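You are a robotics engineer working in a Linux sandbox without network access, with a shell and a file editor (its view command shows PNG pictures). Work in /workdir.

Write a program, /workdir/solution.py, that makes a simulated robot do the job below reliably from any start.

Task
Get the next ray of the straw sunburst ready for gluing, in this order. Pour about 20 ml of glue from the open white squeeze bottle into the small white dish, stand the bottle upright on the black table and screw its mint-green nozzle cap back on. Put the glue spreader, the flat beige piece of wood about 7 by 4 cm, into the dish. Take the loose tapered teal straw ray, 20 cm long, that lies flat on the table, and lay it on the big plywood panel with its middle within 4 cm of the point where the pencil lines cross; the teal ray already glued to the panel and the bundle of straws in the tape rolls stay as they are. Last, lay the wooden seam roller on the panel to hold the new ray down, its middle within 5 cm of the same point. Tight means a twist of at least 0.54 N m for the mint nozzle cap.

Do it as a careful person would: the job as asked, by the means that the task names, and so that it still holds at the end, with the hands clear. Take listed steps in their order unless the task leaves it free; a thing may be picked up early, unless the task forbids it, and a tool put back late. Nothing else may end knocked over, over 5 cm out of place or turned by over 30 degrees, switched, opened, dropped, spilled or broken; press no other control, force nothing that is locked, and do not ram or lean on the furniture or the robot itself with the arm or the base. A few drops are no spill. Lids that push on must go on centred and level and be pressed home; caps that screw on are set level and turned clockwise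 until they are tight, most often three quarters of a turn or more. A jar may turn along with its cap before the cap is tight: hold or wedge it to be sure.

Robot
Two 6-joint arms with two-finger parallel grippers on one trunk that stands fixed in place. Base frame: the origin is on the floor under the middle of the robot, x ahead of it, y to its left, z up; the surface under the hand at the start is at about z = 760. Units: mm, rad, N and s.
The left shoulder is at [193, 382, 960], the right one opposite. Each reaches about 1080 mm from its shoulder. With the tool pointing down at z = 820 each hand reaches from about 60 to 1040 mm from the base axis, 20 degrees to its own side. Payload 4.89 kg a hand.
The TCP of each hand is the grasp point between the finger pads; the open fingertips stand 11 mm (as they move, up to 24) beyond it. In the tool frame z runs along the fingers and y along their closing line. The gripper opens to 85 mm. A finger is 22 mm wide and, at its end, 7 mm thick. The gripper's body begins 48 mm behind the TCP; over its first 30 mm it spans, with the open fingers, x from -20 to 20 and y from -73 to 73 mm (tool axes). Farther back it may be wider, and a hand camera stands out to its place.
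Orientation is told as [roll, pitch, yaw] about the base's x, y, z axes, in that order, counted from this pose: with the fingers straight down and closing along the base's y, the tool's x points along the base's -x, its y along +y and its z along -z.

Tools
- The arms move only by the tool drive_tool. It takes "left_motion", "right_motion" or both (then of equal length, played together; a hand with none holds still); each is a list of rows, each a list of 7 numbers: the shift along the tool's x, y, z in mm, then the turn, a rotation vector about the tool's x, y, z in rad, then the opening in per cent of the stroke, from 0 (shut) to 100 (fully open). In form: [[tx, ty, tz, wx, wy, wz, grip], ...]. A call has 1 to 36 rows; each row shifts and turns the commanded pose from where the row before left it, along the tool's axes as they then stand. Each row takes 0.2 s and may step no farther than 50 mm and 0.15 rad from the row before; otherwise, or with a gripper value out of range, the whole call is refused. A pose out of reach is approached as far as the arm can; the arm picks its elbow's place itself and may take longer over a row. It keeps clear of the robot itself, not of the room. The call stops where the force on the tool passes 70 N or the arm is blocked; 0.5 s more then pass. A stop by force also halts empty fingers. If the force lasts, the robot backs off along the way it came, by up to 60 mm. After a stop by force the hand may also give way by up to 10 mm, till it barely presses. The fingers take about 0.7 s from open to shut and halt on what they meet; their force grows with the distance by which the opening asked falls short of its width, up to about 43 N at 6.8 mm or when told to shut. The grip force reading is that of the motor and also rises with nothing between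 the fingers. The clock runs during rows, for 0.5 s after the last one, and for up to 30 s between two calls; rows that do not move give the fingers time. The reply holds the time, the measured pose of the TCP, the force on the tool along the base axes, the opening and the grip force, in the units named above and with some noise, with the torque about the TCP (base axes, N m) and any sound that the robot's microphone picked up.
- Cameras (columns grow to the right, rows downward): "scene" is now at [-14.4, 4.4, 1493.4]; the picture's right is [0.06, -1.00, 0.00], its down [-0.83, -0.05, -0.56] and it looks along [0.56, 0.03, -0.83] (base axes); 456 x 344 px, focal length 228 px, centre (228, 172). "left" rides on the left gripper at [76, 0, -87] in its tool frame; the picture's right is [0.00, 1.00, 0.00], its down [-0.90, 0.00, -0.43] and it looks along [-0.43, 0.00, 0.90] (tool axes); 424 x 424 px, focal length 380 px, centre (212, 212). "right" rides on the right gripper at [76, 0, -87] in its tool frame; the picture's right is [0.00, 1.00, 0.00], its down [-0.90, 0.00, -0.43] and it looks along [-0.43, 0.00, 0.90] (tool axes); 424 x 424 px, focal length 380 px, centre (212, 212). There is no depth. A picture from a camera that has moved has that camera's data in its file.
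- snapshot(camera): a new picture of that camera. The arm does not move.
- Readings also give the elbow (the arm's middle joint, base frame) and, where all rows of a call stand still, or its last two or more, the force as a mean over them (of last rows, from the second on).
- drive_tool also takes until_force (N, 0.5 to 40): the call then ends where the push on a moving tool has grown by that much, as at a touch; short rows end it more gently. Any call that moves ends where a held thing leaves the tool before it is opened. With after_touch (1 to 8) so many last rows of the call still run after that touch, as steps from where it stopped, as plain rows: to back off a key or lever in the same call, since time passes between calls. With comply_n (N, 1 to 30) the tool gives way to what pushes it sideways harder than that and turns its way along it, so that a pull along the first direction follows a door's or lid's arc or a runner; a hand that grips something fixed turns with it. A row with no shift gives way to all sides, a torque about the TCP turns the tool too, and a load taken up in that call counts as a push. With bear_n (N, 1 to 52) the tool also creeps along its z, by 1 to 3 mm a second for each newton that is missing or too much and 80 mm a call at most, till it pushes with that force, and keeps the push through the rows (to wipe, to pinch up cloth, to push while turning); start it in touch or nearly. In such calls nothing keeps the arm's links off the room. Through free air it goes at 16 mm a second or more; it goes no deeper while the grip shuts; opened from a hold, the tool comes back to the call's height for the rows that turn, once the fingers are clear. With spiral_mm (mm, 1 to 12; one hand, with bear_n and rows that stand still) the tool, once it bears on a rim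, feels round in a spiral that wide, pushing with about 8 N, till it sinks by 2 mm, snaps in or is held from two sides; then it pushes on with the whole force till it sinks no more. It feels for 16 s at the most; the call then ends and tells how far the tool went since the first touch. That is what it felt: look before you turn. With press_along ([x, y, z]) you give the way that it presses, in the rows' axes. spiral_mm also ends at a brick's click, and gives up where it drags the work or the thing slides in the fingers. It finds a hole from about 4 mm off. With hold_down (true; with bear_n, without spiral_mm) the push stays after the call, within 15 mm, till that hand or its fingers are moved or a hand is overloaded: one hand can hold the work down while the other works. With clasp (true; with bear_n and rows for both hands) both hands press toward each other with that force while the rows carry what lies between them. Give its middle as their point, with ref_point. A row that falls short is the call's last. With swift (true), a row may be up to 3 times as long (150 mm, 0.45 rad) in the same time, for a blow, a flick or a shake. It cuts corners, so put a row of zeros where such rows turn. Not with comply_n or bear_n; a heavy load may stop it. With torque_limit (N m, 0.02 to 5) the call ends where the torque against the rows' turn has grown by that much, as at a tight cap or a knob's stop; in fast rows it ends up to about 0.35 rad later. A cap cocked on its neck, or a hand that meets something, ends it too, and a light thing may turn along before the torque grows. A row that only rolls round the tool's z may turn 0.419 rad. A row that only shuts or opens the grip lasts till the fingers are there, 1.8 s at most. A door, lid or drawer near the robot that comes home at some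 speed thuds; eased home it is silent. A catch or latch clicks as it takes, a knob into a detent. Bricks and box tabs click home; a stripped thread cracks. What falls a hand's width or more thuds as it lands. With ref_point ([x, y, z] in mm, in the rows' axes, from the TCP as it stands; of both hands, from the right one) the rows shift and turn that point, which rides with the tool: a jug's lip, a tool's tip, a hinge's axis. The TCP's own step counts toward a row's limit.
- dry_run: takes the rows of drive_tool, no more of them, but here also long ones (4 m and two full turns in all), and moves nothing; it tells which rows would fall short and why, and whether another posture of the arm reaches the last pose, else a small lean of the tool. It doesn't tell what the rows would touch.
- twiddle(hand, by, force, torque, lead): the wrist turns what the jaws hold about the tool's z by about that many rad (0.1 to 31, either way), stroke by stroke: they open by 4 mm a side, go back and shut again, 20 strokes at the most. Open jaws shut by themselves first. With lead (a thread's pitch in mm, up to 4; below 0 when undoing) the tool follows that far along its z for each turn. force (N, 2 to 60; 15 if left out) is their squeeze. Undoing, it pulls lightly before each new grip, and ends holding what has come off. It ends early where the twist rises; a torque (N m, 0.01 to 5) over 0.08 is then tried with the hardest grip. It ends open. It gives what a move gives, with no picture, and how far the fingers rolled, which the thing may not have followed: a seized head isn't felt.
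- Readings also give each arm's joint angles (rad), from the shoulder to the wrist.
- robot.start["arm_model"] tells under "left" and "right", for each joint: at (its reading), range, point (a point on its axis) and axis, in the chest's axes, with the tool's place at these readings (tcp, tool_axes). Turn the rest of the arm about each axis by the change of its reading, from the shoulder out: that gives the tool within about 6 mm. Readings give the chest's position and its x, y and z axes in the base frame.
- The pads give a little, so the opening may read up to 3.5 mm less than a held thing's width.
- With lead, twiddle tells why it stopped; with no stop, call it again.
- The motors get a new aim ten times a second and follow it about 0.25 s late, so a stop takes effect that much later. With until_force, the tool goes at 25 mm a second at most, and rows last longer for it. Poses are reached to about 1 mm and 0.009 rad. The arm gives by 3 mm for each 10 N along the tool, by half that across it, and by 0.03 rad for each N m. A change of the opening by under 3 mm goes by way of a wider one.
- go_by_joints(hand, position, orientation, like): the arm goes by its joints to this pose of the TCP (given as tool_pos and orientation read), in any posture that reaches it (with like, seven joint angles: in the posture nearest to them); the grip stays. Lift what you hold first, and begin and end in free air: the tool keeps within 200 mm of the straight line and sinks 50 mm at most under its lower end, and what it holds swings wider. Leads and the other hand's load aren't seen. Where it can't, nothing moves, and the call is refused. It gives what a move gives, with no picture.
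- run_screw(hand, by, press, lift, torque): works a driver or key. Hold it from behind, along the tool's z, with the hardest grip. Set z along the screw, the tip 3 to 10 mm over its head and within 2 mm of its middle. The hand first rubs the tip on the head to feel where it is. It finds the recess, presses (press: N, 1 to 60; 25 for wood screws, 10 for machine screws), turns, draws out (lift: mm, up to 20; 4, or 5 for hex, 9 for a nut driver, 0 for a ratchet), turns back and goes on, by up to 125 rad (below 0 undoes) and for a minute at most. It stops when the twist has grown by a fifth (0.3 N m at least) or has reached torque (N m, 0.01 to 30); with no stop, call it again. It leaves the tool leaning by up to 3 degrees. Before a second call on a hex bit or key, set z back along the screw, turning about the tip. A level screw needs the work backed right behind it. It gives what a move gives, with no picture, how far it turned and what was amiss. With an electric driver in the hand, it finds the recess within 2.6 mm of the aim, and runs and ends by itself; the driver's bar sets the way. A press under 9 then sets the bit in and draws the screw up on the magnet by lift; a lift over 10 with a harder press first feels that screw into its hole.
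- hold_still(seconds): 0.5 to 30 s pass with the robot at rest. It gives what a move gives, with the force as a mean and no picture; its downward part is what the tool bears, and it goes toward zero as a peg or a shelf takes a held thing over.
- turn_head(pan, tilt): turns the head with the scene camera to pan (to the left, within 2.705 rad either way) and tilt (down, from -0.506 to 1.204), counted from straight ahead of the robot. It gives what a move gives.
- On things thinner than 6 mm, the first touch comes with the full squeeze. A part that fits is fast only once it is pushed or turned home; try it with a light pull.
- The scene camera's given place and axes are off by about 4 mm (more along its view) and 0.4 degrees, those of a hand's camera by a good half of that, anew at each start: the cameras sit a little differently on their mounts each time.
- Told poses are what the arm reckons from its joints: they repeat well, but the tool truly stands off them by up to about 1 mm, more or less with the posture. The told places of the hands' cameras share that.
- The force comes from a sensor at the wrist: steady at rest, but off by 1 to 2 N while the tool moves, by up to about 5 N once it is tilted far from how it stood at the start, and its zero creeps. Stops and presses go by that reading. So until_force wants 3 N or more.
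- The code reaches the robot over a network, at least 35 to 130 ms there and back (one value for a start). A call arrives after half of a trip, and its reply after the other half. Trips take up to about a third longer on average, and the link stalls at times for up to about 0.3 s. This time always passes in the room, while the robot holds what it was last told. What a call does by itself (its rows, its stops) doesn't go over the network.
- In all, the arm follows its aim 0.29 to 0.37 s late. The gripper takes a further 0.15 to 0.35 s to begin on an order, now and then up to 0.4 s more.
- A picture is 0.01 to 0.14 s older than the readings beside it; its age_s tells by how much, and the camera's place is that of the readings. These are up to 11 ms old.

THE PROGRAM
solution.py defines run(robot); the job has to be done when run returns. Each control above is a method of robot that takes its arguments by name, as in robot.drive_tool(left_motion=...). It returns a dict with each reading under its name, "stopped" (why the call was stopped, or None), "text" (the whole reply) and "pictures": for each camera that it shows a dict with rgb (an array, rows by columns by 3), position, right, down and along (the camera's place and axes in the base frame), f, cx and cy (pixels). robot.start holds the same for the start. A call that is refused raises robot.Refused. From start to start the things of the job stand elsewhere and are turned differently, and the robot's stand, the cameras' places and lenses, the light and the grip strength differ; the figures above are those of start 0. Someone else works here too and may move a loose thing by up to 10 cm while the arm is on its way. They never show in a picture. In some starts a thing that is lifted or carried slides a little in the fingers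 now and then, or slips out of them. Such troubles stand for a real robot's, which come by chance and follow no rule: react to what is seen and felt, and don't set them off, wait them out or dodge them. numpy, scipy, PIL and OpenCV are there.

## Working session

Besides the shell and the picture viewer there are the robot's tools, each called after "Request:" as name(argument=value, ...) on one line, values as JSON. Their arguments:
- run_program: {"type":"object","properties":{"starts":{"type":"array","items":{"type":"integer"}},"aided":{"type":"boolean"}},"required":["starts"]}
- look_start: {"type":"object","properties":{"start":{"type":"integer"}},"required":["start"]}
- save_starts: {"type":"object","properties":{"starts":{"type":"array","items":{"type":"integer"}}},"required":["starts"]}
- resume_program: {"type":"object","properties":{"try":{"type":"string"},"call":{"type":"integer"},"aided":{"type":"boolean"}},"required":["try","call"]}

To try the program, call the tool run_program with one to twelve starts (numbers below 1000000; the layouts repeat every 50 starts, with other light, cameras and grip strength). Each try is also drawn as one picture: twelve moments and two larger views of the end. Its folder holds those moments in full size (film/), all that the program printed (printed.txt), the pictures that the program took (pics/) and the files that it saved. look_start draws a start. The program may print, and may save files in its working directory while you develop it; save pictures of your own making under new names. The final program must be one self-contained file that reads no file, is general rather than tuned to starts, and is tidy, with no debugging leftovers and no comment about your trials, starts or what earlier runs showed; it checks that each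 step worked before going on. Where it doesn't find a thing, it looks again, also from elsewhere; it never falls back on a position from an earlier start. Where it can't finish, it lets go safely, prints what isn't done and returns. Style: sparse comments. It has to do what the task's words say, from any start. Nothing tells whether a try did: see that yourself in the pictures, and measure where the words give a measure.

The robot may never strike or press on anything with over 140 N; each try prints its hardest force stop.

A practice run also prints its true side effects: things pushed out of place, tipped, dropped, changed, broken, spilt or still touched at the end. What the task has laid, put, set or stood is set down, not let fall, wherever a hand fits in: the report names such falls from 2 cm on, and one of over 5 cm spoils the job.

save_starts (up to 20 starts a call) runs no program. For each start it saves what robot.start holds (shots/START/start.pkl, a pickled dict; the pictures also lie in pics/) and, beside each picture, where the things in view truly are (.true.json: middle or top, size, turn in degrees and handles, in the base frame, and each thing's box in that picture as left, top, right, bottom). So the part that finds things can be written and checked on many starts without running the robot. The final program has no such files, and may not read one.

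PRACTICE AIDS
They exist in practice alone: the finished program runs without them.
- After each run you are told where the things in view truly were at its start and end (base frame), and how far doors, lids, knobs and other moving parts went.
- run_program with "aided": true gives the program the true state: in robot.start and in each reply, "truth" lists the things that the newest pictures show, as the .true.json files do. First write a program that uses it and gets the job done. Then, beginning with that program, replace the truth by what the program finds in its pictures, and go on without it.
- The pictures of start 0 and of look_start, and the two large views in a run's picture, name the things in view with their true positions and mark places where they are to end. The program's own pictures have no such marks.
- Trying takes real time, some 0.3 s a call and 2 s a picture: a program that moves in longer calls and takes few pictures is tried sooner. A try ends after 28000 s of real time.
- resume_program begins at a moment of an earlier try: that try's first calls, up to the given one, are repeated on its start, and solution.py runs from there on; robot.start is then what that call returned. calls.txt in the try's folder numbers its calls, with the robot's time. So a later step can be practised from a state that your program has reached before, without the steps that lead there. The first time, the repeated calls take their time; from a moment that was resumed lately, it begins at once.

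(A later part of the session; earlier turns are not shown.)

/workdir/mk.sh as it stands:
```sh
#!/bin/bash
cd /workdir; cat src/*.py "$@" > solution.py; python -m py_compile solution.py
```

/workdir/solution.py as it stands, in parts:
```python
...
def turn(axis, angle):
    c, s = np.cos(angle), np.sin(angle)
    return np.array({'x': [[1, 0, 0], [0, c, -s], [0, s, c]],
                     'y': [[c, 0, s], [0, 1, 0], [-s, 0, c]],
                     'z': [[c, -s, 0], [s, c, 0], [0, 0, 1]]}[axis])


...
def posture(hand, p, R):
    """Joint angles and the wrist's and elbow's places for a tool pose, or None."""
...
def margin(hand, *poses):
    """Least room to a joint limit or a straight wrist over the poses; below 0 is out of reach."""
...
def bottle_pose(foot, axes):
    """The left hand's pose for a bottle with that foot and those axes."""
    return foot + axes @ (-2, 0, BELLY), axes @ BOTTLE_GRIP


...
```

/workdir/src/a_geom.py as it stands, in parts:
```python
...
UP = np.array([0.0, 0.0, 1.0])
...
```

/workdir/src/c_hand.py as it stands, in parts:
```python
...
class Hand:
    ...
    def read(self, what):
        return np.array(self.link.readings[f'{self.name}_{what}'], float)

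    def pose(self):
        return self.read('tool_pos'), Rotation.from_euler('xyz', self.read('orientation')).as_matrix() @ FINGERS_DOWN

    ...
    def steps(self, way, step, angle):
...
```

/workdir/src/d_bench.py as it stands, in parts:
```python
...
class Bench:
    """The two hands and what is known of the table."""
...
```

```bash
cd /workdir; cat src/b_see.py
```

```text
class View:
    """A hand camera's picture, sorted into colours against the black table."""

    def __init__(self, picture, opening):
        self.origin = np.array(picture['position'], float)
        self.axes = np.array([picture[k] for k in ('right', 'down', 'along')], float)
        self.f, self.middle = picture['f'], np.array([picture['cx'], picture['cy']])
        self.rgb = np.asarray(picture['rgb'], np.float32)
        self.grey = self.rgb.mean(2)
        self.seen = self.past_fingers(self.grey.shape, opening)
        r, g, b = np.moveaxis(cv2.GaussianBlur(self.rgb, (0, 0), 0.8), 2, 0)
        value, least = np.maximum(np.maximum(r, g), b), np.minimum(np.minimum(r, g), b)
        split = cv2.threshold(value[self.seen].astype(np.uint8), 0, 1, cv2.THRESH_OTSU)[0]
        table = np.percentile(value[self.seen & (value <= split)], 60)
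        bright = value > min(1.5 * table + 75, 190)
        self.masks = {
            'thing': (value > 1.8 * table + 25) | (value - least > 0.4 * table + 14) | (g > 1.35 * r + 5),
            'white': bright & (r < 1.25 * b) & (g < 1.12 * r) & (b < 1.2 * r),
            'mint': (g > 1.05 * r + 6) & (b > 1.03 * r) & (g > 0.97 * b) & (g > table + 20),
            'teal': (b > 1.2 * r + 7) & (b > 0.97 * g) & (b > table + 10),
            'beige': bright & (r > 0.98 * b) & (r < 1.75 * b) & (r > 0.97 * g),
            'wood': (r > 1.3 * b + 12) & (r > 1.08 * g) & (r < 1.9 * g) & (r > table + 18),
        }
        self.masks['wood'] |= ndimage.binary_closing(self.masks['wood'], iterations=4) & self.masks['thing']
        tint = (b + 20) / (r + 20)
        tint /= np.median(tint[self.seen & (value > split)])
        self.masks.update({'teal or beige': self.masks['teal'] | self.masks['beige'],
                           'bluer': tint > 1.16, 'yellower': tint < 0.87})

    def past_fingers(self, shape, opening):
        seen = np.ones(shape, np.uint8)
        half, tip = opening / 2, fingertip(opening)
        outline = [(half - 1, tip + 1), (half + 9, tip + 1), (half + 32, -48), (half - 2, -48)]
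        axes = np.array([[0, 1, 0], [-0.903, 0, -0.43], [-0.43, 0, 0.903]])
        for side in (-1, 1):
            d = (np.array([(x, side * y, z) for x in (-12, 12) for y, z in outline]) - CAMERA_AT) @ axes.T
            corners = self.middle + self.f * d[:, :2] / d[:, 2:]
            cv2.fillConvexPoly(seen, cv2.convexHull(corners.astype(np.int32)), 0)
        return seen > 0

    def sample(self, image, points, outside=0.0):
        d = (points - self.origin) @ self.axes.T
        uv = (self.middle - 0.5 + self.f * d[..., :2] / np.maximum(d[..., 2:], 1)).astype(np.float32)
        return cv2.remap(image.astype(np.float32), uv[..., 0], uv[..., 1], cv2.INTER_LINEAR,
                         borderValue=outside)

    def surely(self, colour, points):
        return self.sample(self.masks[colour] & self.seen, points)

    def maybe(self, colour, points):
        return self.sample(self.masks[colour] | ~self.seen, points, 1.0)

    def aim(self):
        """Where the picture's middle meets the table."""
        return (self.origin + self.axes[2] * (TABLE - self.origin[2]) / self.axes[2, 2])[:2]


class Mosaic:
    """Several views taken together, for a flat thing too big for one."""

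    def __init__(self, views):
        self.views = views

    def surely(self, colour, points):
        return np.max([view.surely(colour, points) for view in self.views], axis=0)

    def maybe(self, colour, points):
        return np.min([view.maybe(colour, points) for view in self.views], axis=0)


def plane(centre, half, step):
    """A function that gives a square grid of points at any height."""
    offsets = np.arange(-int(half / step), int(half / step) + 1) * step
    x, y = np.meshgrid(centre[0] + offsets, centre[1] + offsets, indexing='ij')
    return lambda z: np.dstack([x, y, np.full_like(x, z)])


def box(u0, u1, half, taper=0.0, aside=0.0):
    return lambda u, v: np.maximum(np.maximum(u0 - u, u - u1), abs(v - aside) - half + taper * u)


def disc(radius):
    return lambda u, v: np.hypot(u, v) - radius


class Shape:
    """Outlines as signed distances: the colour is wanted inside each and not in a band round it."""

    def __init__(self, colour, height, parts, size, period, enough, step=3.0, band=(3, 9), foil=None):
        self.colour, self.z, self.parts, self.size = colour, TABLE + height, parts, size
        self.period, self.enough, self.step, self.band = period, enough, step, band
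        self.foil = foil or colour

    def kernels(self, step, angle):
        grid = plane((0, 0), self.size + self.band[1], step)(0)
        distances = [part(grid @ heading(angle), grid @ heading(angle + np.pi / 2)) for part in self.parts]
        nearest = np.min(distances, axis=0)
        for d in distances:
            inner = np.clip(0.5 - d / step, 0, 1)
            outer = np.clip(0.5 + np.minimum(nearest - self.band[0], self.band[1] - d) / step, 0, 1)
            yield [(k / k.sum()).astype(np.float32) for k in (inner, outer)]

    def scores(self, view, grid, step, angles):
        inside, outside = view.surely(self.colour, grid(self.z)), view.maybe(self.foil, grid(self.z))
        for angle in angles:
            yield np.min([cv2.filter2D(inside, -1, inner) - cv2.filter2D(outside, -1, outer)
                          for inner, outer in self.kernels(step, angle)], axis=0)

    def best(self, view, centre, half, step, angles):
        edge = int((self.size + self.band[1]) / step)
        grid = plane(centre, half + edge * step, step)
        found = (-np.inf, None, None)
        for angle, score in zip(angles, self.scores(view, grid, step, angles)):
            score = ndimage.gaussian_filter(score, 0.7)[edge:-edge, edge:-edge]
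            if score.max() > found[0]:
                i, j = np.add(np.unravel_index(score.argmax(), score.shape), edge)
                found = (score.max(), grid(0)[i, j, :2], angle)
        return found

    def match(self, view, near=None, within=420, facing=None):
        """(score, middle, heading) of the best match."""
        near = view.aim() if near is None else near
        pitch = 1.6 * self.step / self.size
        angles = np.arange(0, self.period, pitch) if self.period else [0.0]
        if facing is not None:
            angles = facing + np.arange(-0.35, 0.35, pitch)
        _, xy, angle = self.best(view, near, within, self.step, angles)
        angles = angle + pitch * np.linspace(-1, 1, 9) if self.period else [0.0]
        return self.best(view, xy, 3 * self.step, self.step / 3, angles)


class Mouth(Shape):
    """The bottle's mouth: a thin white ring round a darker hole."""

    def scores(self, view, grid, step, angles):
        points, score = grid(self.z), 0
        white = view.grey * (view.seen & ~view.masks['mint'] & ~view.masks['wood'])
        for angle in np.linspace(0, 2 * np.pi, 20, endpoint=False):
            ring = view.sample(white, points + 16.1 * heading(angle))
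            for radius, weight in ((12.5, 0.7), (20, 0.3)):
                beside = view.sample(view.grey, points + radius * heading(angle))
                score = score + weight * np.clip(4 * (ring - beside) / (ring + 40), -1, 1)
        yield score / 20


RAY_OUTLINE = [box(-100, 100, 2.6, 0.02)]
# The wheel's two sides count by themselves, which tells the roller from other tools' handles.
ROLLER_OUTLINE = [box(-72, 35, 12), box(49, 80, 19), box(51, 78, 3.5, aside=15.5), box(51, 78, 3.5, aside=-15.5)]
SHAPES = {
    'bottle': Mouth('white', BOTTLE_HEIGHT, None, 1, 0, 0.58, 1.5),
    'dish': Shape('white', 24, [disc(DISH_RADIUS)], 47, 0, 0.72, 2.0),
    'cap': Shape('mint', 15, [disc(CAP_RADIUS)], 22, 0, 0.72, 2.0),
    'spreader': Shape('beige', 3, [box(-34, 34, 16)], 38, np.pi, 0.78),
    'roller': Shape('wood', 14, ROLLER_OUTLINE, 82, 2 * np.pi, 0.62, 4.0, (5, 11)),
    'ray': Shape('teal', 0, RAY_OUTLINE, 101, 2 * np.pi, 0.5, foil='teal or beige'),
}
PANEL_OUTLINE = box(-201, 201, 125)
PANEL = Shape('beige', 9, [PANEL_OUTLINE], 237, np.pi, 0.5, 7.0, (5, 25))
LAID_RAY = Shape('bluer', 9, RAY_OUTLINE, 101, 2 * np.pi, 0.4)
LAID_ROLLER = Shape('yellower', 23, ROLLER_OUTLINE, 82, 2 * np.pi, 0.4, 4.0, (7, 13))


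def distance_to(outline, middle, angle, points):
    offset = points[..., :2] - middle
    return outline(offset @ heading(angle)[:2], offset @ heading(angle + np.pi / 2)[:2])


def pencil_cross(view, middle, angle):
    """Where the two pencilled diagonals meet, near the panel's middle; None if they don't show."""
    along, aside = np.arange(-110, 110, 1.0), np.arange(-30, 30, 0.5)
    normals, offsets = [], []
    for diagonal in (angle + np.arctan2(125, 201), angle - np.arctan2(125, 201)):
        lines = []
        for a in diagonal + deg(np.arange(-4, 4.1, 0.5)):
            points = at(middle, PANEL_TOP) + along[:, None, None] * heading(a) \
                + aside[:, None] * heading(a + np.pi / 2)
            ridge = ndimage.gaussian_filter1d(view.sample(view.grey, points), 2, axis=1, order=2)
            ridge = np.clip(ridge, -0.4, 0.4) * (view.sample(view.seen, points) > 0.99)
            profile = ridge.mean(0)[8:-8]
            lines.append((profile.max(), aside[8 + profile.argmax()], a))
        strength, offset, a = max(lines)
        if strength < 0.08:
            return None
        normals.append(heading(a + np.pi / 2)[:2])
        offsets.append(offset)
    return middle + np.linalg.solve(normals, offsets)


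def spokes(middle, radii, heights, angles):
    """Points on a surface of revolution, one row for each angle."""
    return np.dstack([middle[0] + np.outer(np.cos(angles), radii), middle[1] + np.outer(np.sin(angles), radii),
                      np.broadcast_to(heights, (len(angles), len(radii)))])


def fit_rim(view, near, facing, radius_play):
    """The dish's middle from the arc of its rim toward a heading, and the share of that arc that shows."""
    angles, circle = facing + deg(np.arange(-99, 100, 3)), np.append(near, DISH_RADIUS)
    for play in (9, 2.5):
        points = spokes(circle, circle[2] + np.arange(-play, play, 0.1), TABLE + DISH_HEIGHT, angles)
        fall = -ndimage.gaussian_filter1d(view.sample(view.grey, points), 4, axis=1, order=1)
        edge = points[np.arange(len(angles)), fall.argmax(1), :2]
        fit = least_squares(lambda c: norm(edge - c[:2], axis=1) - c[2], circle, loss='cauchy', f_scale=0.5,
                            bounds=np.array([-1, 1])[:, None] * (np.inf, np.inf, radius_play) + (0, 0, DISH_RADIUS))
        circle = fit.x
    return circle[:2], np.mean((abs(fit.fun) < 0.8) & (fall.max(1) > 0.8))


def held_spreader(view, top, angle):
    """The middle of the spreader in the fingers, from its ends and the sides of its near half."""
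    tint = np.log((view.rgb[..., 0] + 12) / (view.rgb[..., 2] + 12))

    def off_centre(line, direction, half):
        out = half + np.arange(-9, 9, 0.1)
        edges = [ndimage.gaussian_filter1d(view.sample(tint, line[:, None] + out[:, None] * way).mean(0), 5, order=1)
                 for way in (direction, -direction)]
        first, second = (out[edge.argmin()] for edge in edges)
        return direction * (first - second) / 2 if abs(first + second - 2 * half) < 5 else 0

    along, aside, spread = heading(angle), heading(angle + np.pi / 2), np.linspace(-6, 6, 13)[:, None]
    return (top + off_centre(top + spread * aside, along, 34) + off_centre(top + (spread - 24) * along, aside, 16))[:2]


def glue_in_dish(view, near):
    """The dish's middle and its content in ml, from the glue's edge on the far wall; None where unseen."""
    far = bearing(near - view.origin[:2])
    middle, share = fit_rim(view, near, far, 0.01)
    if share < 0.45:
        return None, None
    heights = np.arange(7, 24, 0.1)
    radii = DISH_FOOT + DISH_FLARE * heights
    wall = view.sample(view.grey, spokes(middle, radii, TABLE + heights, far + deg(np.arange(-54, 54))))
    fall = -ndimage.gaussian_filter1d(wall.reshape(9, 12, -1).mean(1), 5, axis=1, order=1)
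    clear = fall.max(1) > max(0.5, 0.4 * np.median(fall.max(1)))
    if clear.sum() < 3:
        return middle, None
    radius = np.median(radii[fall.argmax(1)][clear])
    return middle, np.pi * (radius ** 3 - DISH_FOOT ** 3) / (3000 * DISH_FLARE)


class Space:
    """Where tall things may stand: bulky columns that no picture has shown to be bare table."""
    STEP = 15.0

    def __init__(self):
        self.corner = np.array([350, -550, TABLE + 35])
        self.points = self.corner + self.STEP * np.moveaxis(np.indices((56, 112, 16)), 0, -1)
        self.free = np.zeros(self.points.shape[:3], bool)
        self.sighted = np.zeros_like(self.free)
        self.clearance = None

    def carve(self, view):
        # Small dark patches may be the inside of a hollow thing.
        patches = ndimage.label(view.seen & ~ndimage.binary_dilation(view.masks['thing'], iterations=3))[0]
        areas = np.bincount(patches.ravel()) * ((view.origin[2] - TABLE) / view.f) ** 2
        points = self.points.reshape(len(self.points), -1, 3)
        self.free |= view.sample((patches > 0) & (areas[patches] > 15000), points).reshape(self.free.shape) > 0.5
        self.sighted |= view.sample(view.seen, points).reshape(self.free.shape) > 0.5

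    def update(self, panel, known):
        hull = ~self.free & self.sighted[..., :1] & (distance_to(PANEL_OUTLINE, *panel, self.points) > 15)
        away = np.min([norm(self.points[..., :2] - xy, axis=-1) for xy in known], axis=0, initial=np.inf)
        solid = np.logical_and.accumulate(hull & (away > 65), axis=2)
        solid = ndimage.binary_opening(solid, (norm(plane((0, 0), 2, 1)(0), axis=2) < 2.3)[..., None])
        # What is tall may overhang its foot.
        tall = np.broadcast_to(solid[..., 6:7], solid.shape)
        tall = ndimage.binary_dilation(tall, np.ones((3, 3, 1)), iterations=4, mask=hull & self.sighted & (away > 25))
        solid |= np.logical_or.accumulate(tall[..., ::-1], axis=2)[..., ::-1]
        self.clearance = ndimage.distance_transform_edt(~solid) * self.STEP

    def crowding(self, hand, p, R, load, posts):
        """How deep the arm and its load (balls in the tool frame) come into tall things and posts."""
        found = posture(hand, p, R)
        if found is None:
            return np.inf
        balls = [(p + R @ offset, radius) for offset, radius in HAND_BALLS + list(load)]
        points, radii = map(np.array, zip(*balls, *((point, 55) for point in found[1])))
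        cells = (points - self.corner) / self.STEP
        room = ndimage.map_coordinates(self.clearance, cells.T, order=1, mode='nearest')
        room += self.STEP * np.maximum(cells[:, 2] - self.free.shape[2], 0)
        for xy, radius, height in posts:
            beside, above = norm(points[:, :2] - xy, axis=1) - radius, points[:, 2] - TABLE - height
            room = np.minimum(room, np.hypot(np.maximum(beside, 0), np.maximum(above, 0)))
        return np.maximum(radii + 15 - room, 0).sum()


HAND_BALLS = [((0, 0, 0), 25), ((0, 42, -55), 25), ((0, -42, -55), 25), (CAMERA_AT, 30),
              ((-45, 0, -100), 28), ((0, 0, -120), 42), ((0, 0, -180), 42), ((0, 0, -242), 50)]
```

```bash
cd /workdir; cat src/f_flat.py
```

```text
HOVER = 120.0
OVERHANG = 42.0
RELEASE_HEIGHT = 23.0  # of the spreader's top; the fingertips stay just out of the glue


class Pinch:
    """How a flat thing is gripped from above."""

    def __init__(self, along, height, opening, widths, length, rolls):
        self.along, self.height, self.opening = along, height, opening
        self.widths, self.rolls = widths, deg(rolls)
        self.load = [((x, 0, 15), 15) for x in np.linspace(-length, length, 4)]

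    def pose(self, xy, angle, flip, lean, roll):
        R = tool(angle + flip, lean, roll)
        point = at(xy, TABLE + self.height) + self.along * heading(angle)
        return point + R[:, 2] * (TABLE + tip_depth(R, self.opening) - point[2]) / R[2, 2], R


PINCHES = {'spreader': Pinch(0, 2, 48, (27, 36), 30, [0]),
           'roller': Pinch(-8, 13, 42, (17, 29), 75, [0, 7, -7, 14, -14])}


def ray_pose(point, angle, roll):
    """The right hand with its pads on the ray's faces; at a right angle of roll the ray lies flat."""
    R = tool(angle, deg(20), -roll)
    return point - 17 * R[:, 2], R


class Layout:
    """The spreader, the ray and the roller."""

    def __init__(self, bench):
        self.bench = bench
        self.cross = self.laid = None

    def plan_pinch(self, name, goals):
        """The hand, its tilt and the goal that leave most room and tilt least."""
        bench, pinch = self.bench, PINCHES[name]

        @functools.cache
        def strain(hand, tilt, goal):
            p, R = pinch.pose(*(bench.places[name] if goal is None else goals[goal]), *tilt)
            return bench.strain(hand, [(p, R), (p + 45 * UP, R), (p - HOVER * R[:, 2], R)],
                                but=['dish'] if goal is not None else [])

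        def cost(option):
            hand, tilt, goal = option
            start = strain(hand, tilt, None) + 60 * abs(tilt[1]) + 250 * abs(tilt[2]) + 15 * (hand is bench.right)
            return start + strain(hand, tilt, goal) + 0.1 * goal if np.isfinite(start) else start

        tilts = itertools.product((0, np.pi), deg([0, 12, -12, 24, -24, 36, -36]), pinch.rolls)
        hand, tilt, goal = cheapest(list(itertools.product(bench.hands.values(), tilts, range(len(goals)))),
                                    cost, f'move the {name}')
        return hand, tilt, goals[goal]

    def pick_up(self, name, goals):
        """Pinches a flat thing from above; returns the hand, its tilt and the goal."""
        bench, pinch = self.bench, PINCHES[name]
        for _ in range(5):
            xy, angle = bench.find(name)
            bench.map_tall_things()
            hand, tilt, goal = self.plan_pinch(name, goals)
            p, R = pinch.pose(xy, angle, *tilt)
            bench.take_turn(hand.name).asked = STROKE
            bench.approach(hand, p - HOVER * R[:, 2], R)
            score, now, facing = SHAPES[name].match(hand.look(), xy, 30, angle)
            if score < 0.8 * SHAPES[name].enough or norm(now - xy) > 15 or abs(facing - angle) > deg(10):
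                continue
            p, R = pinch.pose(now, facing, *tilt)
            hand.asked = pinch.opening
            hand.go((p + 35 * UP, R))
            hand.feel(-50 * UP)
            if abs(hand.pose()[0][2] - p[2]) < 3.5:
                hand.shift((0.3 + max(tip_depth(R, pinch.widths[0]) - tip_depth(R, pinch.opening), 0)) * UP)
                if hand.take(*pinch.widths):
                    hand.shift(42 * UP, step=12)
                    return hand, tilt, goal
                hand.release(pinch.opening)
            hand.go((p + 45 * UP, R), (p - HOVER * R[:, 2], R))
        raise Trouble(f'the {name} could not be picked up')

    def bring(self, name, goals):
        """Picks a flat thing up and holds it over one of the goals; returns the hand and that goal."""
        hand, tilt, goal = self.pick_up(name, goals)
        p, R = PINCHES[name].pose(*goal, *tilt)
        self.bench.carry(hand, p + 45 * UP, R, PINCHES[name].load, ['dish'] if name == 'spreader' else [])
        return hand, goal

    def leave(self, hand, name, goal):
        if not hand.holds():
            raise Trouble(f'the {name} slipped out')
        self.bench.places[name] = goal
        hand.release(PINCHES[name].opening - 4)
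        p, R = hand.pose()
        hand.go((p + 45 * UP, R), (p + 45 * UP - 70 * R[:, 2], R), step=20)

    def place_spreader(self):
        bench = self.bench
        dish = bench.find('dish')[0]
        hand, goal = self.bring('spreader', [(dish, angle) for angle in deg(np.arange(0, 360, 30))])
        # Rim and spreader are measured in one picture, so the camera's own error drops out.
        view, (p, R) = hand.look(), hand.pose()
        angle, top = bearing(-R[:, 0]), at(dish, TABLE + 3.7 + p[2] - hand.taken_at[0][2])
        middle, share = fit_rim(view, dish, angle + np.pi, 3)
        if share < 0.55:
            raise Trouble('the dish is gone from its place')
        hand.shift(at(middle - held_spreader(view, top, angle), TABLE + RELEASE_HEIGHT - top[2]), step=8)
        self.leave(hand, 'spreader', goal)
        if bench.spot('spreader', bench.look_at(hand, dish, 220), dish, 120) \
                and norm(bench.places['spreader'][0] - dish) > 30:
            raise Trouble('the spreader lies beside the dish')

    def cross_lines(self):
        """Finds the pencil cross and the heading for the new ray, which keeps it off the glued one."""
        bench = self.bench
        for swing in (0, 1, -1):
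            view = bench.look_at(bench.take_turn('right'), bench.panel[0], 200, swing)
            self.cross = pencil_cross(view, *bench.panel)
            if self.cross is not None:
                break
        else:
            self.cross = bench.panel[0]
        grid = plane(self.cross, 100, 2.0)(PANEL_TOP)
        glued = (grid[view.surely('bluer', grid) > 0.5][:, :2] - self.cross).sum(0)
        angle = wrap(2 * bench.panel[1]) / 2
        aside = heading(angle + np.pi / 2)[:2]
        return self.cross - 14 * np.copysign(1, aside @ glued) * aside, angle

    def clear_ray(self):
        """Lays the roller aside if it lies on the ray or in its way to the table's edge."""
        bench = self.bench
        for _ in range(4):
            roller, ray = bench.find('roller'), bench.find('ray')
            tip = ray[0] + 100 * heading(ray[1])[:2]
            line = np.linspace(tip, (bench.edge, ray[0][1]), 30)
            if min(distance_to(part, *roller, line).min() for part in ROLLER_OUTLINE) > 25:
                return
            views = [bench.look_at(bench.right, ray[0] + shift) for shift in ((60, -100), (150, 120))]
            grid = plane(ray[0] + (100, 0), 300, 4.0)(TABLE)
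            room, spots = bench.bare_room(views, grid), []
            for xy, angle in itertools.product(grid[::4, ::4, :2].reshape(-1, 2), deg(np.arange(0, 180, 22.5))):
                body = xy + np.linspace(-72, 72, 7)[:, None] * heading(angle)[:2]
                free = room[tuple(np.clip(np.rint((body - grid[0, 0, :2]) / 4), 0, len(room) - 1).astype(int).T)].min()
                if free > 28 and body[:, 0].min() > bench.edge + 110 and norm(body[:, None] - line, axis=2).min() > 70:
                    spots.append((0.1 * norm(xy - bench.panel[0]) - min(free, 45), xy, angle))
            spots.sort(key=lambda spot: spot[0])
            hand, goal = self.bring('roller', [(xy, a + flip) for _, xy, a in spots[:15] for flip in (0, np.pi)])
            hand.feel(-55 * UP, force=3.5)
            self.leave(hand, 'roller', goal)
        raise Trouble('the roller could not be moved off the ray')

    def slide_ray_out(self):
        """Slides the ray under the shut fingertips till its wide end juts over the edge; returns its place."""
        bench, hand = self.bench, self.bench.take_turn('right')
        xy, angle = bench.places['ray']
        for _ in range(6):
            angle = wrap(angle)
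            hand.asked = STROKE
            bench.approach(hand, at(xy, TABLE + HOVER) - 25 * heading(angle), tool(np.clip(angle, -1, 2)))
            score, now, facing = SHAPES['ray'].match(hand.look(), xy, 30, angle)
            if score < 0.7 * SHAPES['ray'].enough or norm(now - xy) > 25:
                xy, angle = bench.find('ray', hand)
                continue
            if abs(now[0] - 100 - bench.edge + OVERHANG) < 8 and deg(-4) < facing < deg(10):
                return now, facing
            press, R = at(now, TABLE) - 25 * heading(facing), hand.pose()[1]
            hand.asked = 0
            hand.go((press + 45 * UP, R), step=15)
            hand.feel(-30 * UP)
            spin = np.clip(deg(2) - facing, -1, 1)
            angle = facing + spin
            goal = at((bench.edge - OVERHANG + 75 if abs(angle) < 0.1 else press[0], press[1]), hand.pose()[0][2])
            hand.drive(hand.steps([(goal, turn('z', spin) @ R)], 7, 0.05), bear_n=4)
            hand.shift(25 * UP, step=12)
            xy = goal[:2] + 25 * heading(angle)[:2]
            bench.places['ray'] = xy, angle
        raise Trouble("the ray could not be slid to the table's edge")

    def lay_ray(self):
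        bench, hand = self.bench, self.bench.right
        if self.cross is None:
            self.laid = self.cross_lines()
        self.clear_ray()
        xy, angle = self.slide_ray_out()
        point = at(xy, TABLE) - 84 * heading(angle)
        p, R = ray_pose(point, angle, deg(90))
        hand.asked = 30
        hand.travel(p - 70 * R[:, 2] + 130 * UP, R)
        hand.go((p - 70 * R[:, 2], R))
        hand.go((p, R), step=14)
        if not hand.take(0.3, 3):
            raise Trouble('the ray was not gripped')
        # On edge, the ray carries its own weight without bending.
        hand.go(*(ray_pose(point + 6 * UP, angle, roll) for roll in deg([80, 65, 50, 35, 20, 8])), angle=0.07)
        hand.shift(55 * UP, step=10)
        middle, angle = self.laid
        point = at(middle, PANEL_TOP) - 84 * heading(angle)
        p, R = ray_pose(point + 50 * UP, angle, deg(8))
        bench.map_tall_things()
        bench.carry(hand, p, R, [(R.T @ (point + 50 * UP + u * heading(angle) - p), 8) for u in (60, 120, 180)])
        hand.go(ray_pose(point + 22 * UP, angle, deg(25)), step=10, angle=0.07)
        hand.feel(-25 * UP, force=3.5, step=3)
        bench.places['ray'] = middle, angle
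        hand.release(14)
        hand.shift(-50 * hand.pose()[1][:, 2], step=10)
        score, xy, angle = LAID_RAY.match(bench.look_at(hand, self.cross, 200), middle, 30, angle)
        if score < LAID_RAY.enough or norm(xy - self.cross) > 34:
            raise Trouble('the ray does not lie at the cross')
        self.laid = xy, angle

    def lay_roller(self):
        xy, angle = self.laid
        along = heading(angle)[:2]
        middle = xy + ((self.cross - xy) @ along) * along
        hand, goal = self.bring('roller', [(middle, angle), (middle, angle + np.pi)])
        hand.feel(-55 * UP, force=3.5)
        self.leave(hand, 'roller', goal)
        score, xy, _ = LAID_ROLLER.match(self.bench.look_at(hand, self.cross, 200), middle, 45)
        if score < LAID_ROLLER.enough or norm(xy - self.cross) > 42:
            raise Trouble('the roller does not lie at the cross')
```

```bash
cd /workdir; ls runs | tail -12; ls runs/023_start112 runs/023_start112/pics | head -60; head -c 3500 runs/023_start112/log.txt; cat lv.py
```

```text
021_start1
021_start13
021_start21
021_start5
022_start62
022_start69
022_start71
022_start75
023_start112
023_start119
023_start55
023_start63
runs/023_start112:
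calls.txt
film
film.png
log.txt
map1.png
pics
printed.txt
solution.py

runs/023_start112/pics:
000_left.json
000_left.png
000_right.json
000_right.png
000_scene.json
000_scene.png
002_right.json
002_right.png
004_right.json
004_right.png
007_left.json
007_left.png
010_left.json
010_left.png
012_left.json
012_left.png
015_left.json
015_left.png
030_left.json
030_left.png
032_left.json
032_left.png
036_left.json
036_left.png
043_right.json
043_right.png
   match 0.91 [649.67 250.  ] 45
  [16 t65] right.feel [] -> False [374.8 -20.8 772.1] 0.0
  [17 t67] right.feel [] -> True [389.4 -20.5 771.7] 0.0
   match dish 0.97 [657.67 626.97] 0
   match bottle 1.00 [563.34 802.3 ] 0
   plan reach the bottle 1.52 cost 59
   match bottle 0.96 [565.34 807.8 ] 0
  [29 t94] left.grip [0] -> 70.1 [564.4 803.6 801.9] 70.1
   [30] truth bottle [565. 805. 862.] 21.0 0 off [ -0.  -1. -31.]
   plan stand the bottle 1.48 cost 0
   plan carry it (-0.0407 0 35) cost 33
   [34] truth bottle [506. 550. 901.] 19.0 0 off [ -0.  -2. -31.]
Trouble: the left hand did not get through: out of reach.
   plan carry it (0.0246 -180 35) cost 257
   [35] truth bottle [514. 551. 904.] 19.0 0 off [ -0.  -1. -31.]
   [36] truth bottle [514. 551. 860.] 19.0 0 off [  0.  -1. -31.]
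  [36 t116] left.feel [] -> True [514.2 549.9 828.8] 70.1
   [37] truth bottle [514. 550. 833.] 18.0 0 off [ 0. -0. -4.]
  [37 t118] left.grip [85.0] -> 85.1 [514.2 549.9 829. ] 85.1
  [39 t119] right.grip [85.0] -> 85.1 [ 350.3 -480.2 1136.7] 85.1
Trouble: the left hand did not get through: out of reach.
  [41 t121] left.grip [85.0] -> 85.1 [513.3 546.3 831. ] 85.1
  [43 t123] right.grip [85.0] -> 85.1 [ 350.3 -480.2 1136.7] 85.1
Trouble: the left hand did not get through: out of reach.
  [45 t125] left.grip [85.0] -> 85.1 [513.3 546.3 831. ] 85.1
  [47 t127] right.grip [85.0] -> 85.1 [ 350.3 -480.2 1136.7] 85.1
Trouble: the left hand did not get through: out of reach.
  [49 t129] left.grip [85.0] -> 85.1 [513.3 546.3 831. ] 85.1
  [51 t131] right.grip [85.0] -> 85.1 [ 350.3 -480.2 1136.7] 85.1
Not done: pour the glue and stand the bottle; screw the cap on; put the spreader in the dish; lay the ray; lay the roller on the ray.
from tools import *
from solution import *
import sys
np.set_printoptions(suppress=True,precision=2,linewidth=200)
def ld(f):
    d=json.load(open(f[:-4]+'.json'));d={k:(np.array(v,float) if isinstance(v,list) else v) for k,v in d.items()};d['rgb']=np.array(Image.open(f).convert('RGB'));return d
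def level(f,c=None,show=None):
    d=ld(f);v=View(d,32)
    if c is None:
        X=unproj(d,212.,228.,786.5);c=X[:2]
    near=bearing(d['position'][:2]-c);ang=near+deg(np.arange(-105,106,3))
    r0=46.1
    for play in (8,2.5):
        radii=np.arange(r0-play,r0+play,.1);P=spokes(c,radii,786.5,ang)
        fall=-ndimage.gaussian_filter1d(v.sample(v.grey,P),4,axis=1,order=1)
        e=P[np.arange(len(ang)),fall.argmax(1),:2]
        x=least_squares(lambda m:norm(e-m[:2],axis=1)-m[2],[*c,r0],loss='cauchy',f_scale=.4).x;c,r0=x[:2],x[2]
    k=46.1/r0;d2=dict(d);d2['position']=at(c,786.5)+(d['position']-at(c,786.5))*k;v=View(d2,32)
    ang=near+deg(np.arange(-110,110,1));H=np.arange(7,24,.05)
    W=v.sample(v.grey,spokes(c,DISH_FOOT+DISH_FLARE*H,760+H,ang))
    G=ndimage.gaussian_filter1d(W.reshape(-1,5,len(H)).mean(1),7,axis=1,order=1)
    h=H[20+G[:,20:-20].argmin(1)]
    side=np.r_[h[:10],h[-10:]]
    print(f,'rim',x,'h',h.round(1),'\n  side median',np.median(h[:10]),np.median(h[-10:]),'mid',np.median(h[10:-10]))
    return cv2.resize(np.clip((W.T[::-1]-W.min())*255/(W.max()-W.min()),0,255).astype(np.uint8),(660,340))
if __name__=='__main__':
    sheet([level(f) for f in sys.argv[1:]],2,'tmp.png')
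```

```bash
cd /workdir; sed -n 1,200p runs/023_start112/calls.txt | cut -c1-220 | sed -n 28,70p
```

```text
28 91.5 s drive_tool
29 93.5 s drive_tool
30 94.9 s drive_tool
31 101.3 s drive_tool
32 101.4 s snapshot
33 107.6 s drive_tool
34 111.5 s drive_tool
35 112.7 s drive_tool
36 116.1 s drive_tool
37 117.5 s drive_tool
38 118.4 s drive_tool
39 119.4 s drive_tool
40 120.4 s drive_tool
41 121.4 s drive_tool
42 122.3 s drive_tool
43 123.3 s drive_tool
44 124.3 s drive_tool
45 125.3 s drive_tool
46 126.2 s drive_tool
47 127.2 s drive_tool
48 128.2 s drive_tool
49 129.2 s drive_tool
50 130.1 s drive_tool
51 131.1 s drive_tool
```

View /workdir/runs/023_start112/film.png

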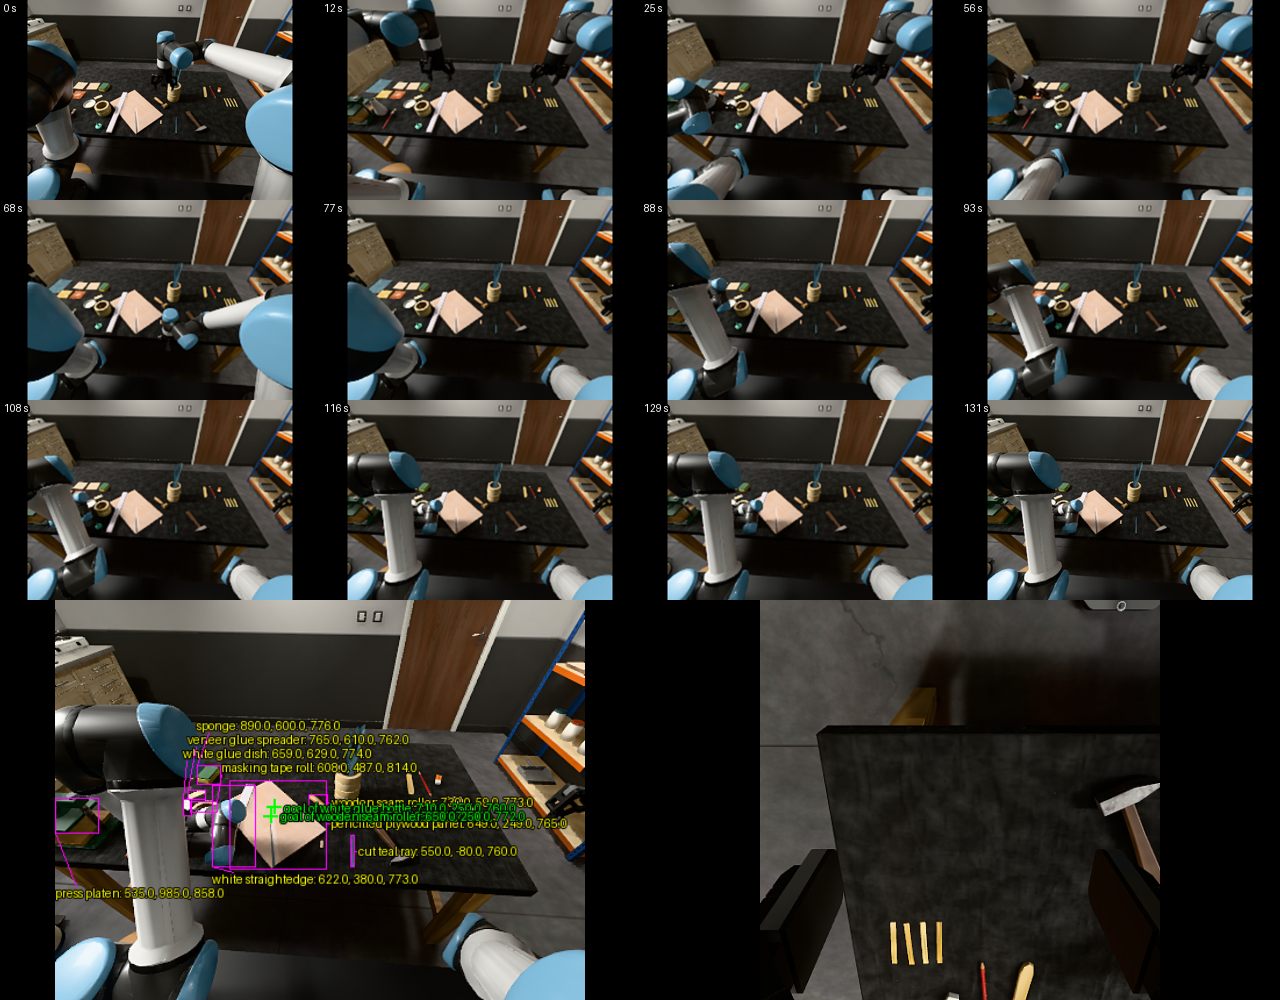

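```bash
cd /workdir; ./mk.sh; cat runs/023_start112/printed.txt | tail -20 | cut -c1-300; python3 -c "
from solution import *
np.set_printoptions(suppress=True,precision=2,linewidth=200)
for p in [(564,803,832),(530,680,867),(506,550,870),(514,550,829),(480,400,870),(450,260,870)]:
    P,R=bottle_pose(np.array([p[0],p[1],p[2]-42.]),turn('z',1.5))
    q,pts=posture('left',P,R);print(p,q,pts, margin('left',(P,R)))
"
```

```text
Trouble: the left hand did not get through: out of reach.
Trouble: the left hand did not get through: out of reach.
Trouble: the left hand did not get through: out of reach.
Trouble: the left hand did not get through: out of reach.
Not done: pour the glue and stand the bottle; screw the cap on; put the spreader in the dish; lay the ray; lay the roller on the ray.
(564, 803, 832) [-0.59  0.84  2.    3.7   2.34 -2.6 ] [array([494.57, 551.35, 869.9 ]), array([419.67, 662.46, 869.9 ]), array([387.2 , 640.57, 994.56])] 0.45283573371811725
(530, 680, 867) [-0.4   0.66  2.22  3.59  2.48 -2.39] [array([444.32, 435.43, 916.01]), array([392.63, 559.06, 916.01]), array([ 362.1 ,  546.29, 1042.42])] 0.4878408326714636
(506, 550, 870) [-0.12  0.53  2.33  3.19  2.62 -1.95] [array([396.91, 324.03, 950.79]), array([381.53, 457.14, 950.79]), array([ 345.23,  452.95, 1076.25])] 0.34554559316345834
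(514, 550, 829) [-0.11  0.66  2.3   3.29  2.62 -1.95] [array([404.77, 324.22, 910.13]), array([389.68, 457.36, 910.13]), array([ 366.14,  454.7 , 1038.63])] 0.34484232431906525
(480, 400, 870) [ 0.24  0.38  2.24  2.33  2.63 -1.23] [array([ 371.85,  207.2 , 1013.15]), array([ 403.18,  337.49, 1013.15]), array([ 340.43,  352.58, 1126.77])] 0.3391066758288299
(450, 260, 870) [ 0.53  0.44  1.99  1.74  2.48 -0.76] [array([ 368.51,   83.71, 1047.68]), array([ 436.3 ,  199.3 , 1047.68]), array([ 362.77,  242.43, 1146.7 ])] 0.48325520404104116
```

```bash
cd /workdir; cat > t6.py <<'EOF'

def run(robot):
    np.set_printoptions(suppress=True,precision=2,linewidth=200)
    b=Bench(robot);h=b.left;h.asked=0
    p,R=h.pose();print(p,h.read('joint angles'))
    goal=bottle_pose(np.array([452,313,795.]),turn('z',1.48))
    way=[(p+(goal[0]-p)*t+35*UP*min(1,6*t,6-6*t),turn('z',(t-1)*-.04)@goal[1]) for t in np.linspace(0,1,13)[1:]]
    rows=[[*map(float,s),0] for s in h.steps(way,500,3)]
    r=robot.dry_run(left_motion=rows);print({k:v for k,v in r.items() if k!='pictures'})
    for w in way: print(w[0],posture('left',*w)[0])
    for hd in (1.35,1.2,1.05,.9):
        goal=bottle_pose(np.array([452,313,795.]),turn('z',hd))
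        way=[(p+(goal[0]-p)*t+35*UP*min(1,6*t,6-6*t),turn('z',(t-1)*(hd-1.52))@goal[1]) for t in np.linspace(0,1,13)[1:]]
        rows=[[*map(float,s),0] for s in h.steps(way,500,3)]
        print(hd,robot.dry_run(left_motion=rows)['text'][:400],np.array([posture('left',*w)[0][4] for w in way]))
EOF
./mk.sh t6.py
```

```text
(no output)
```

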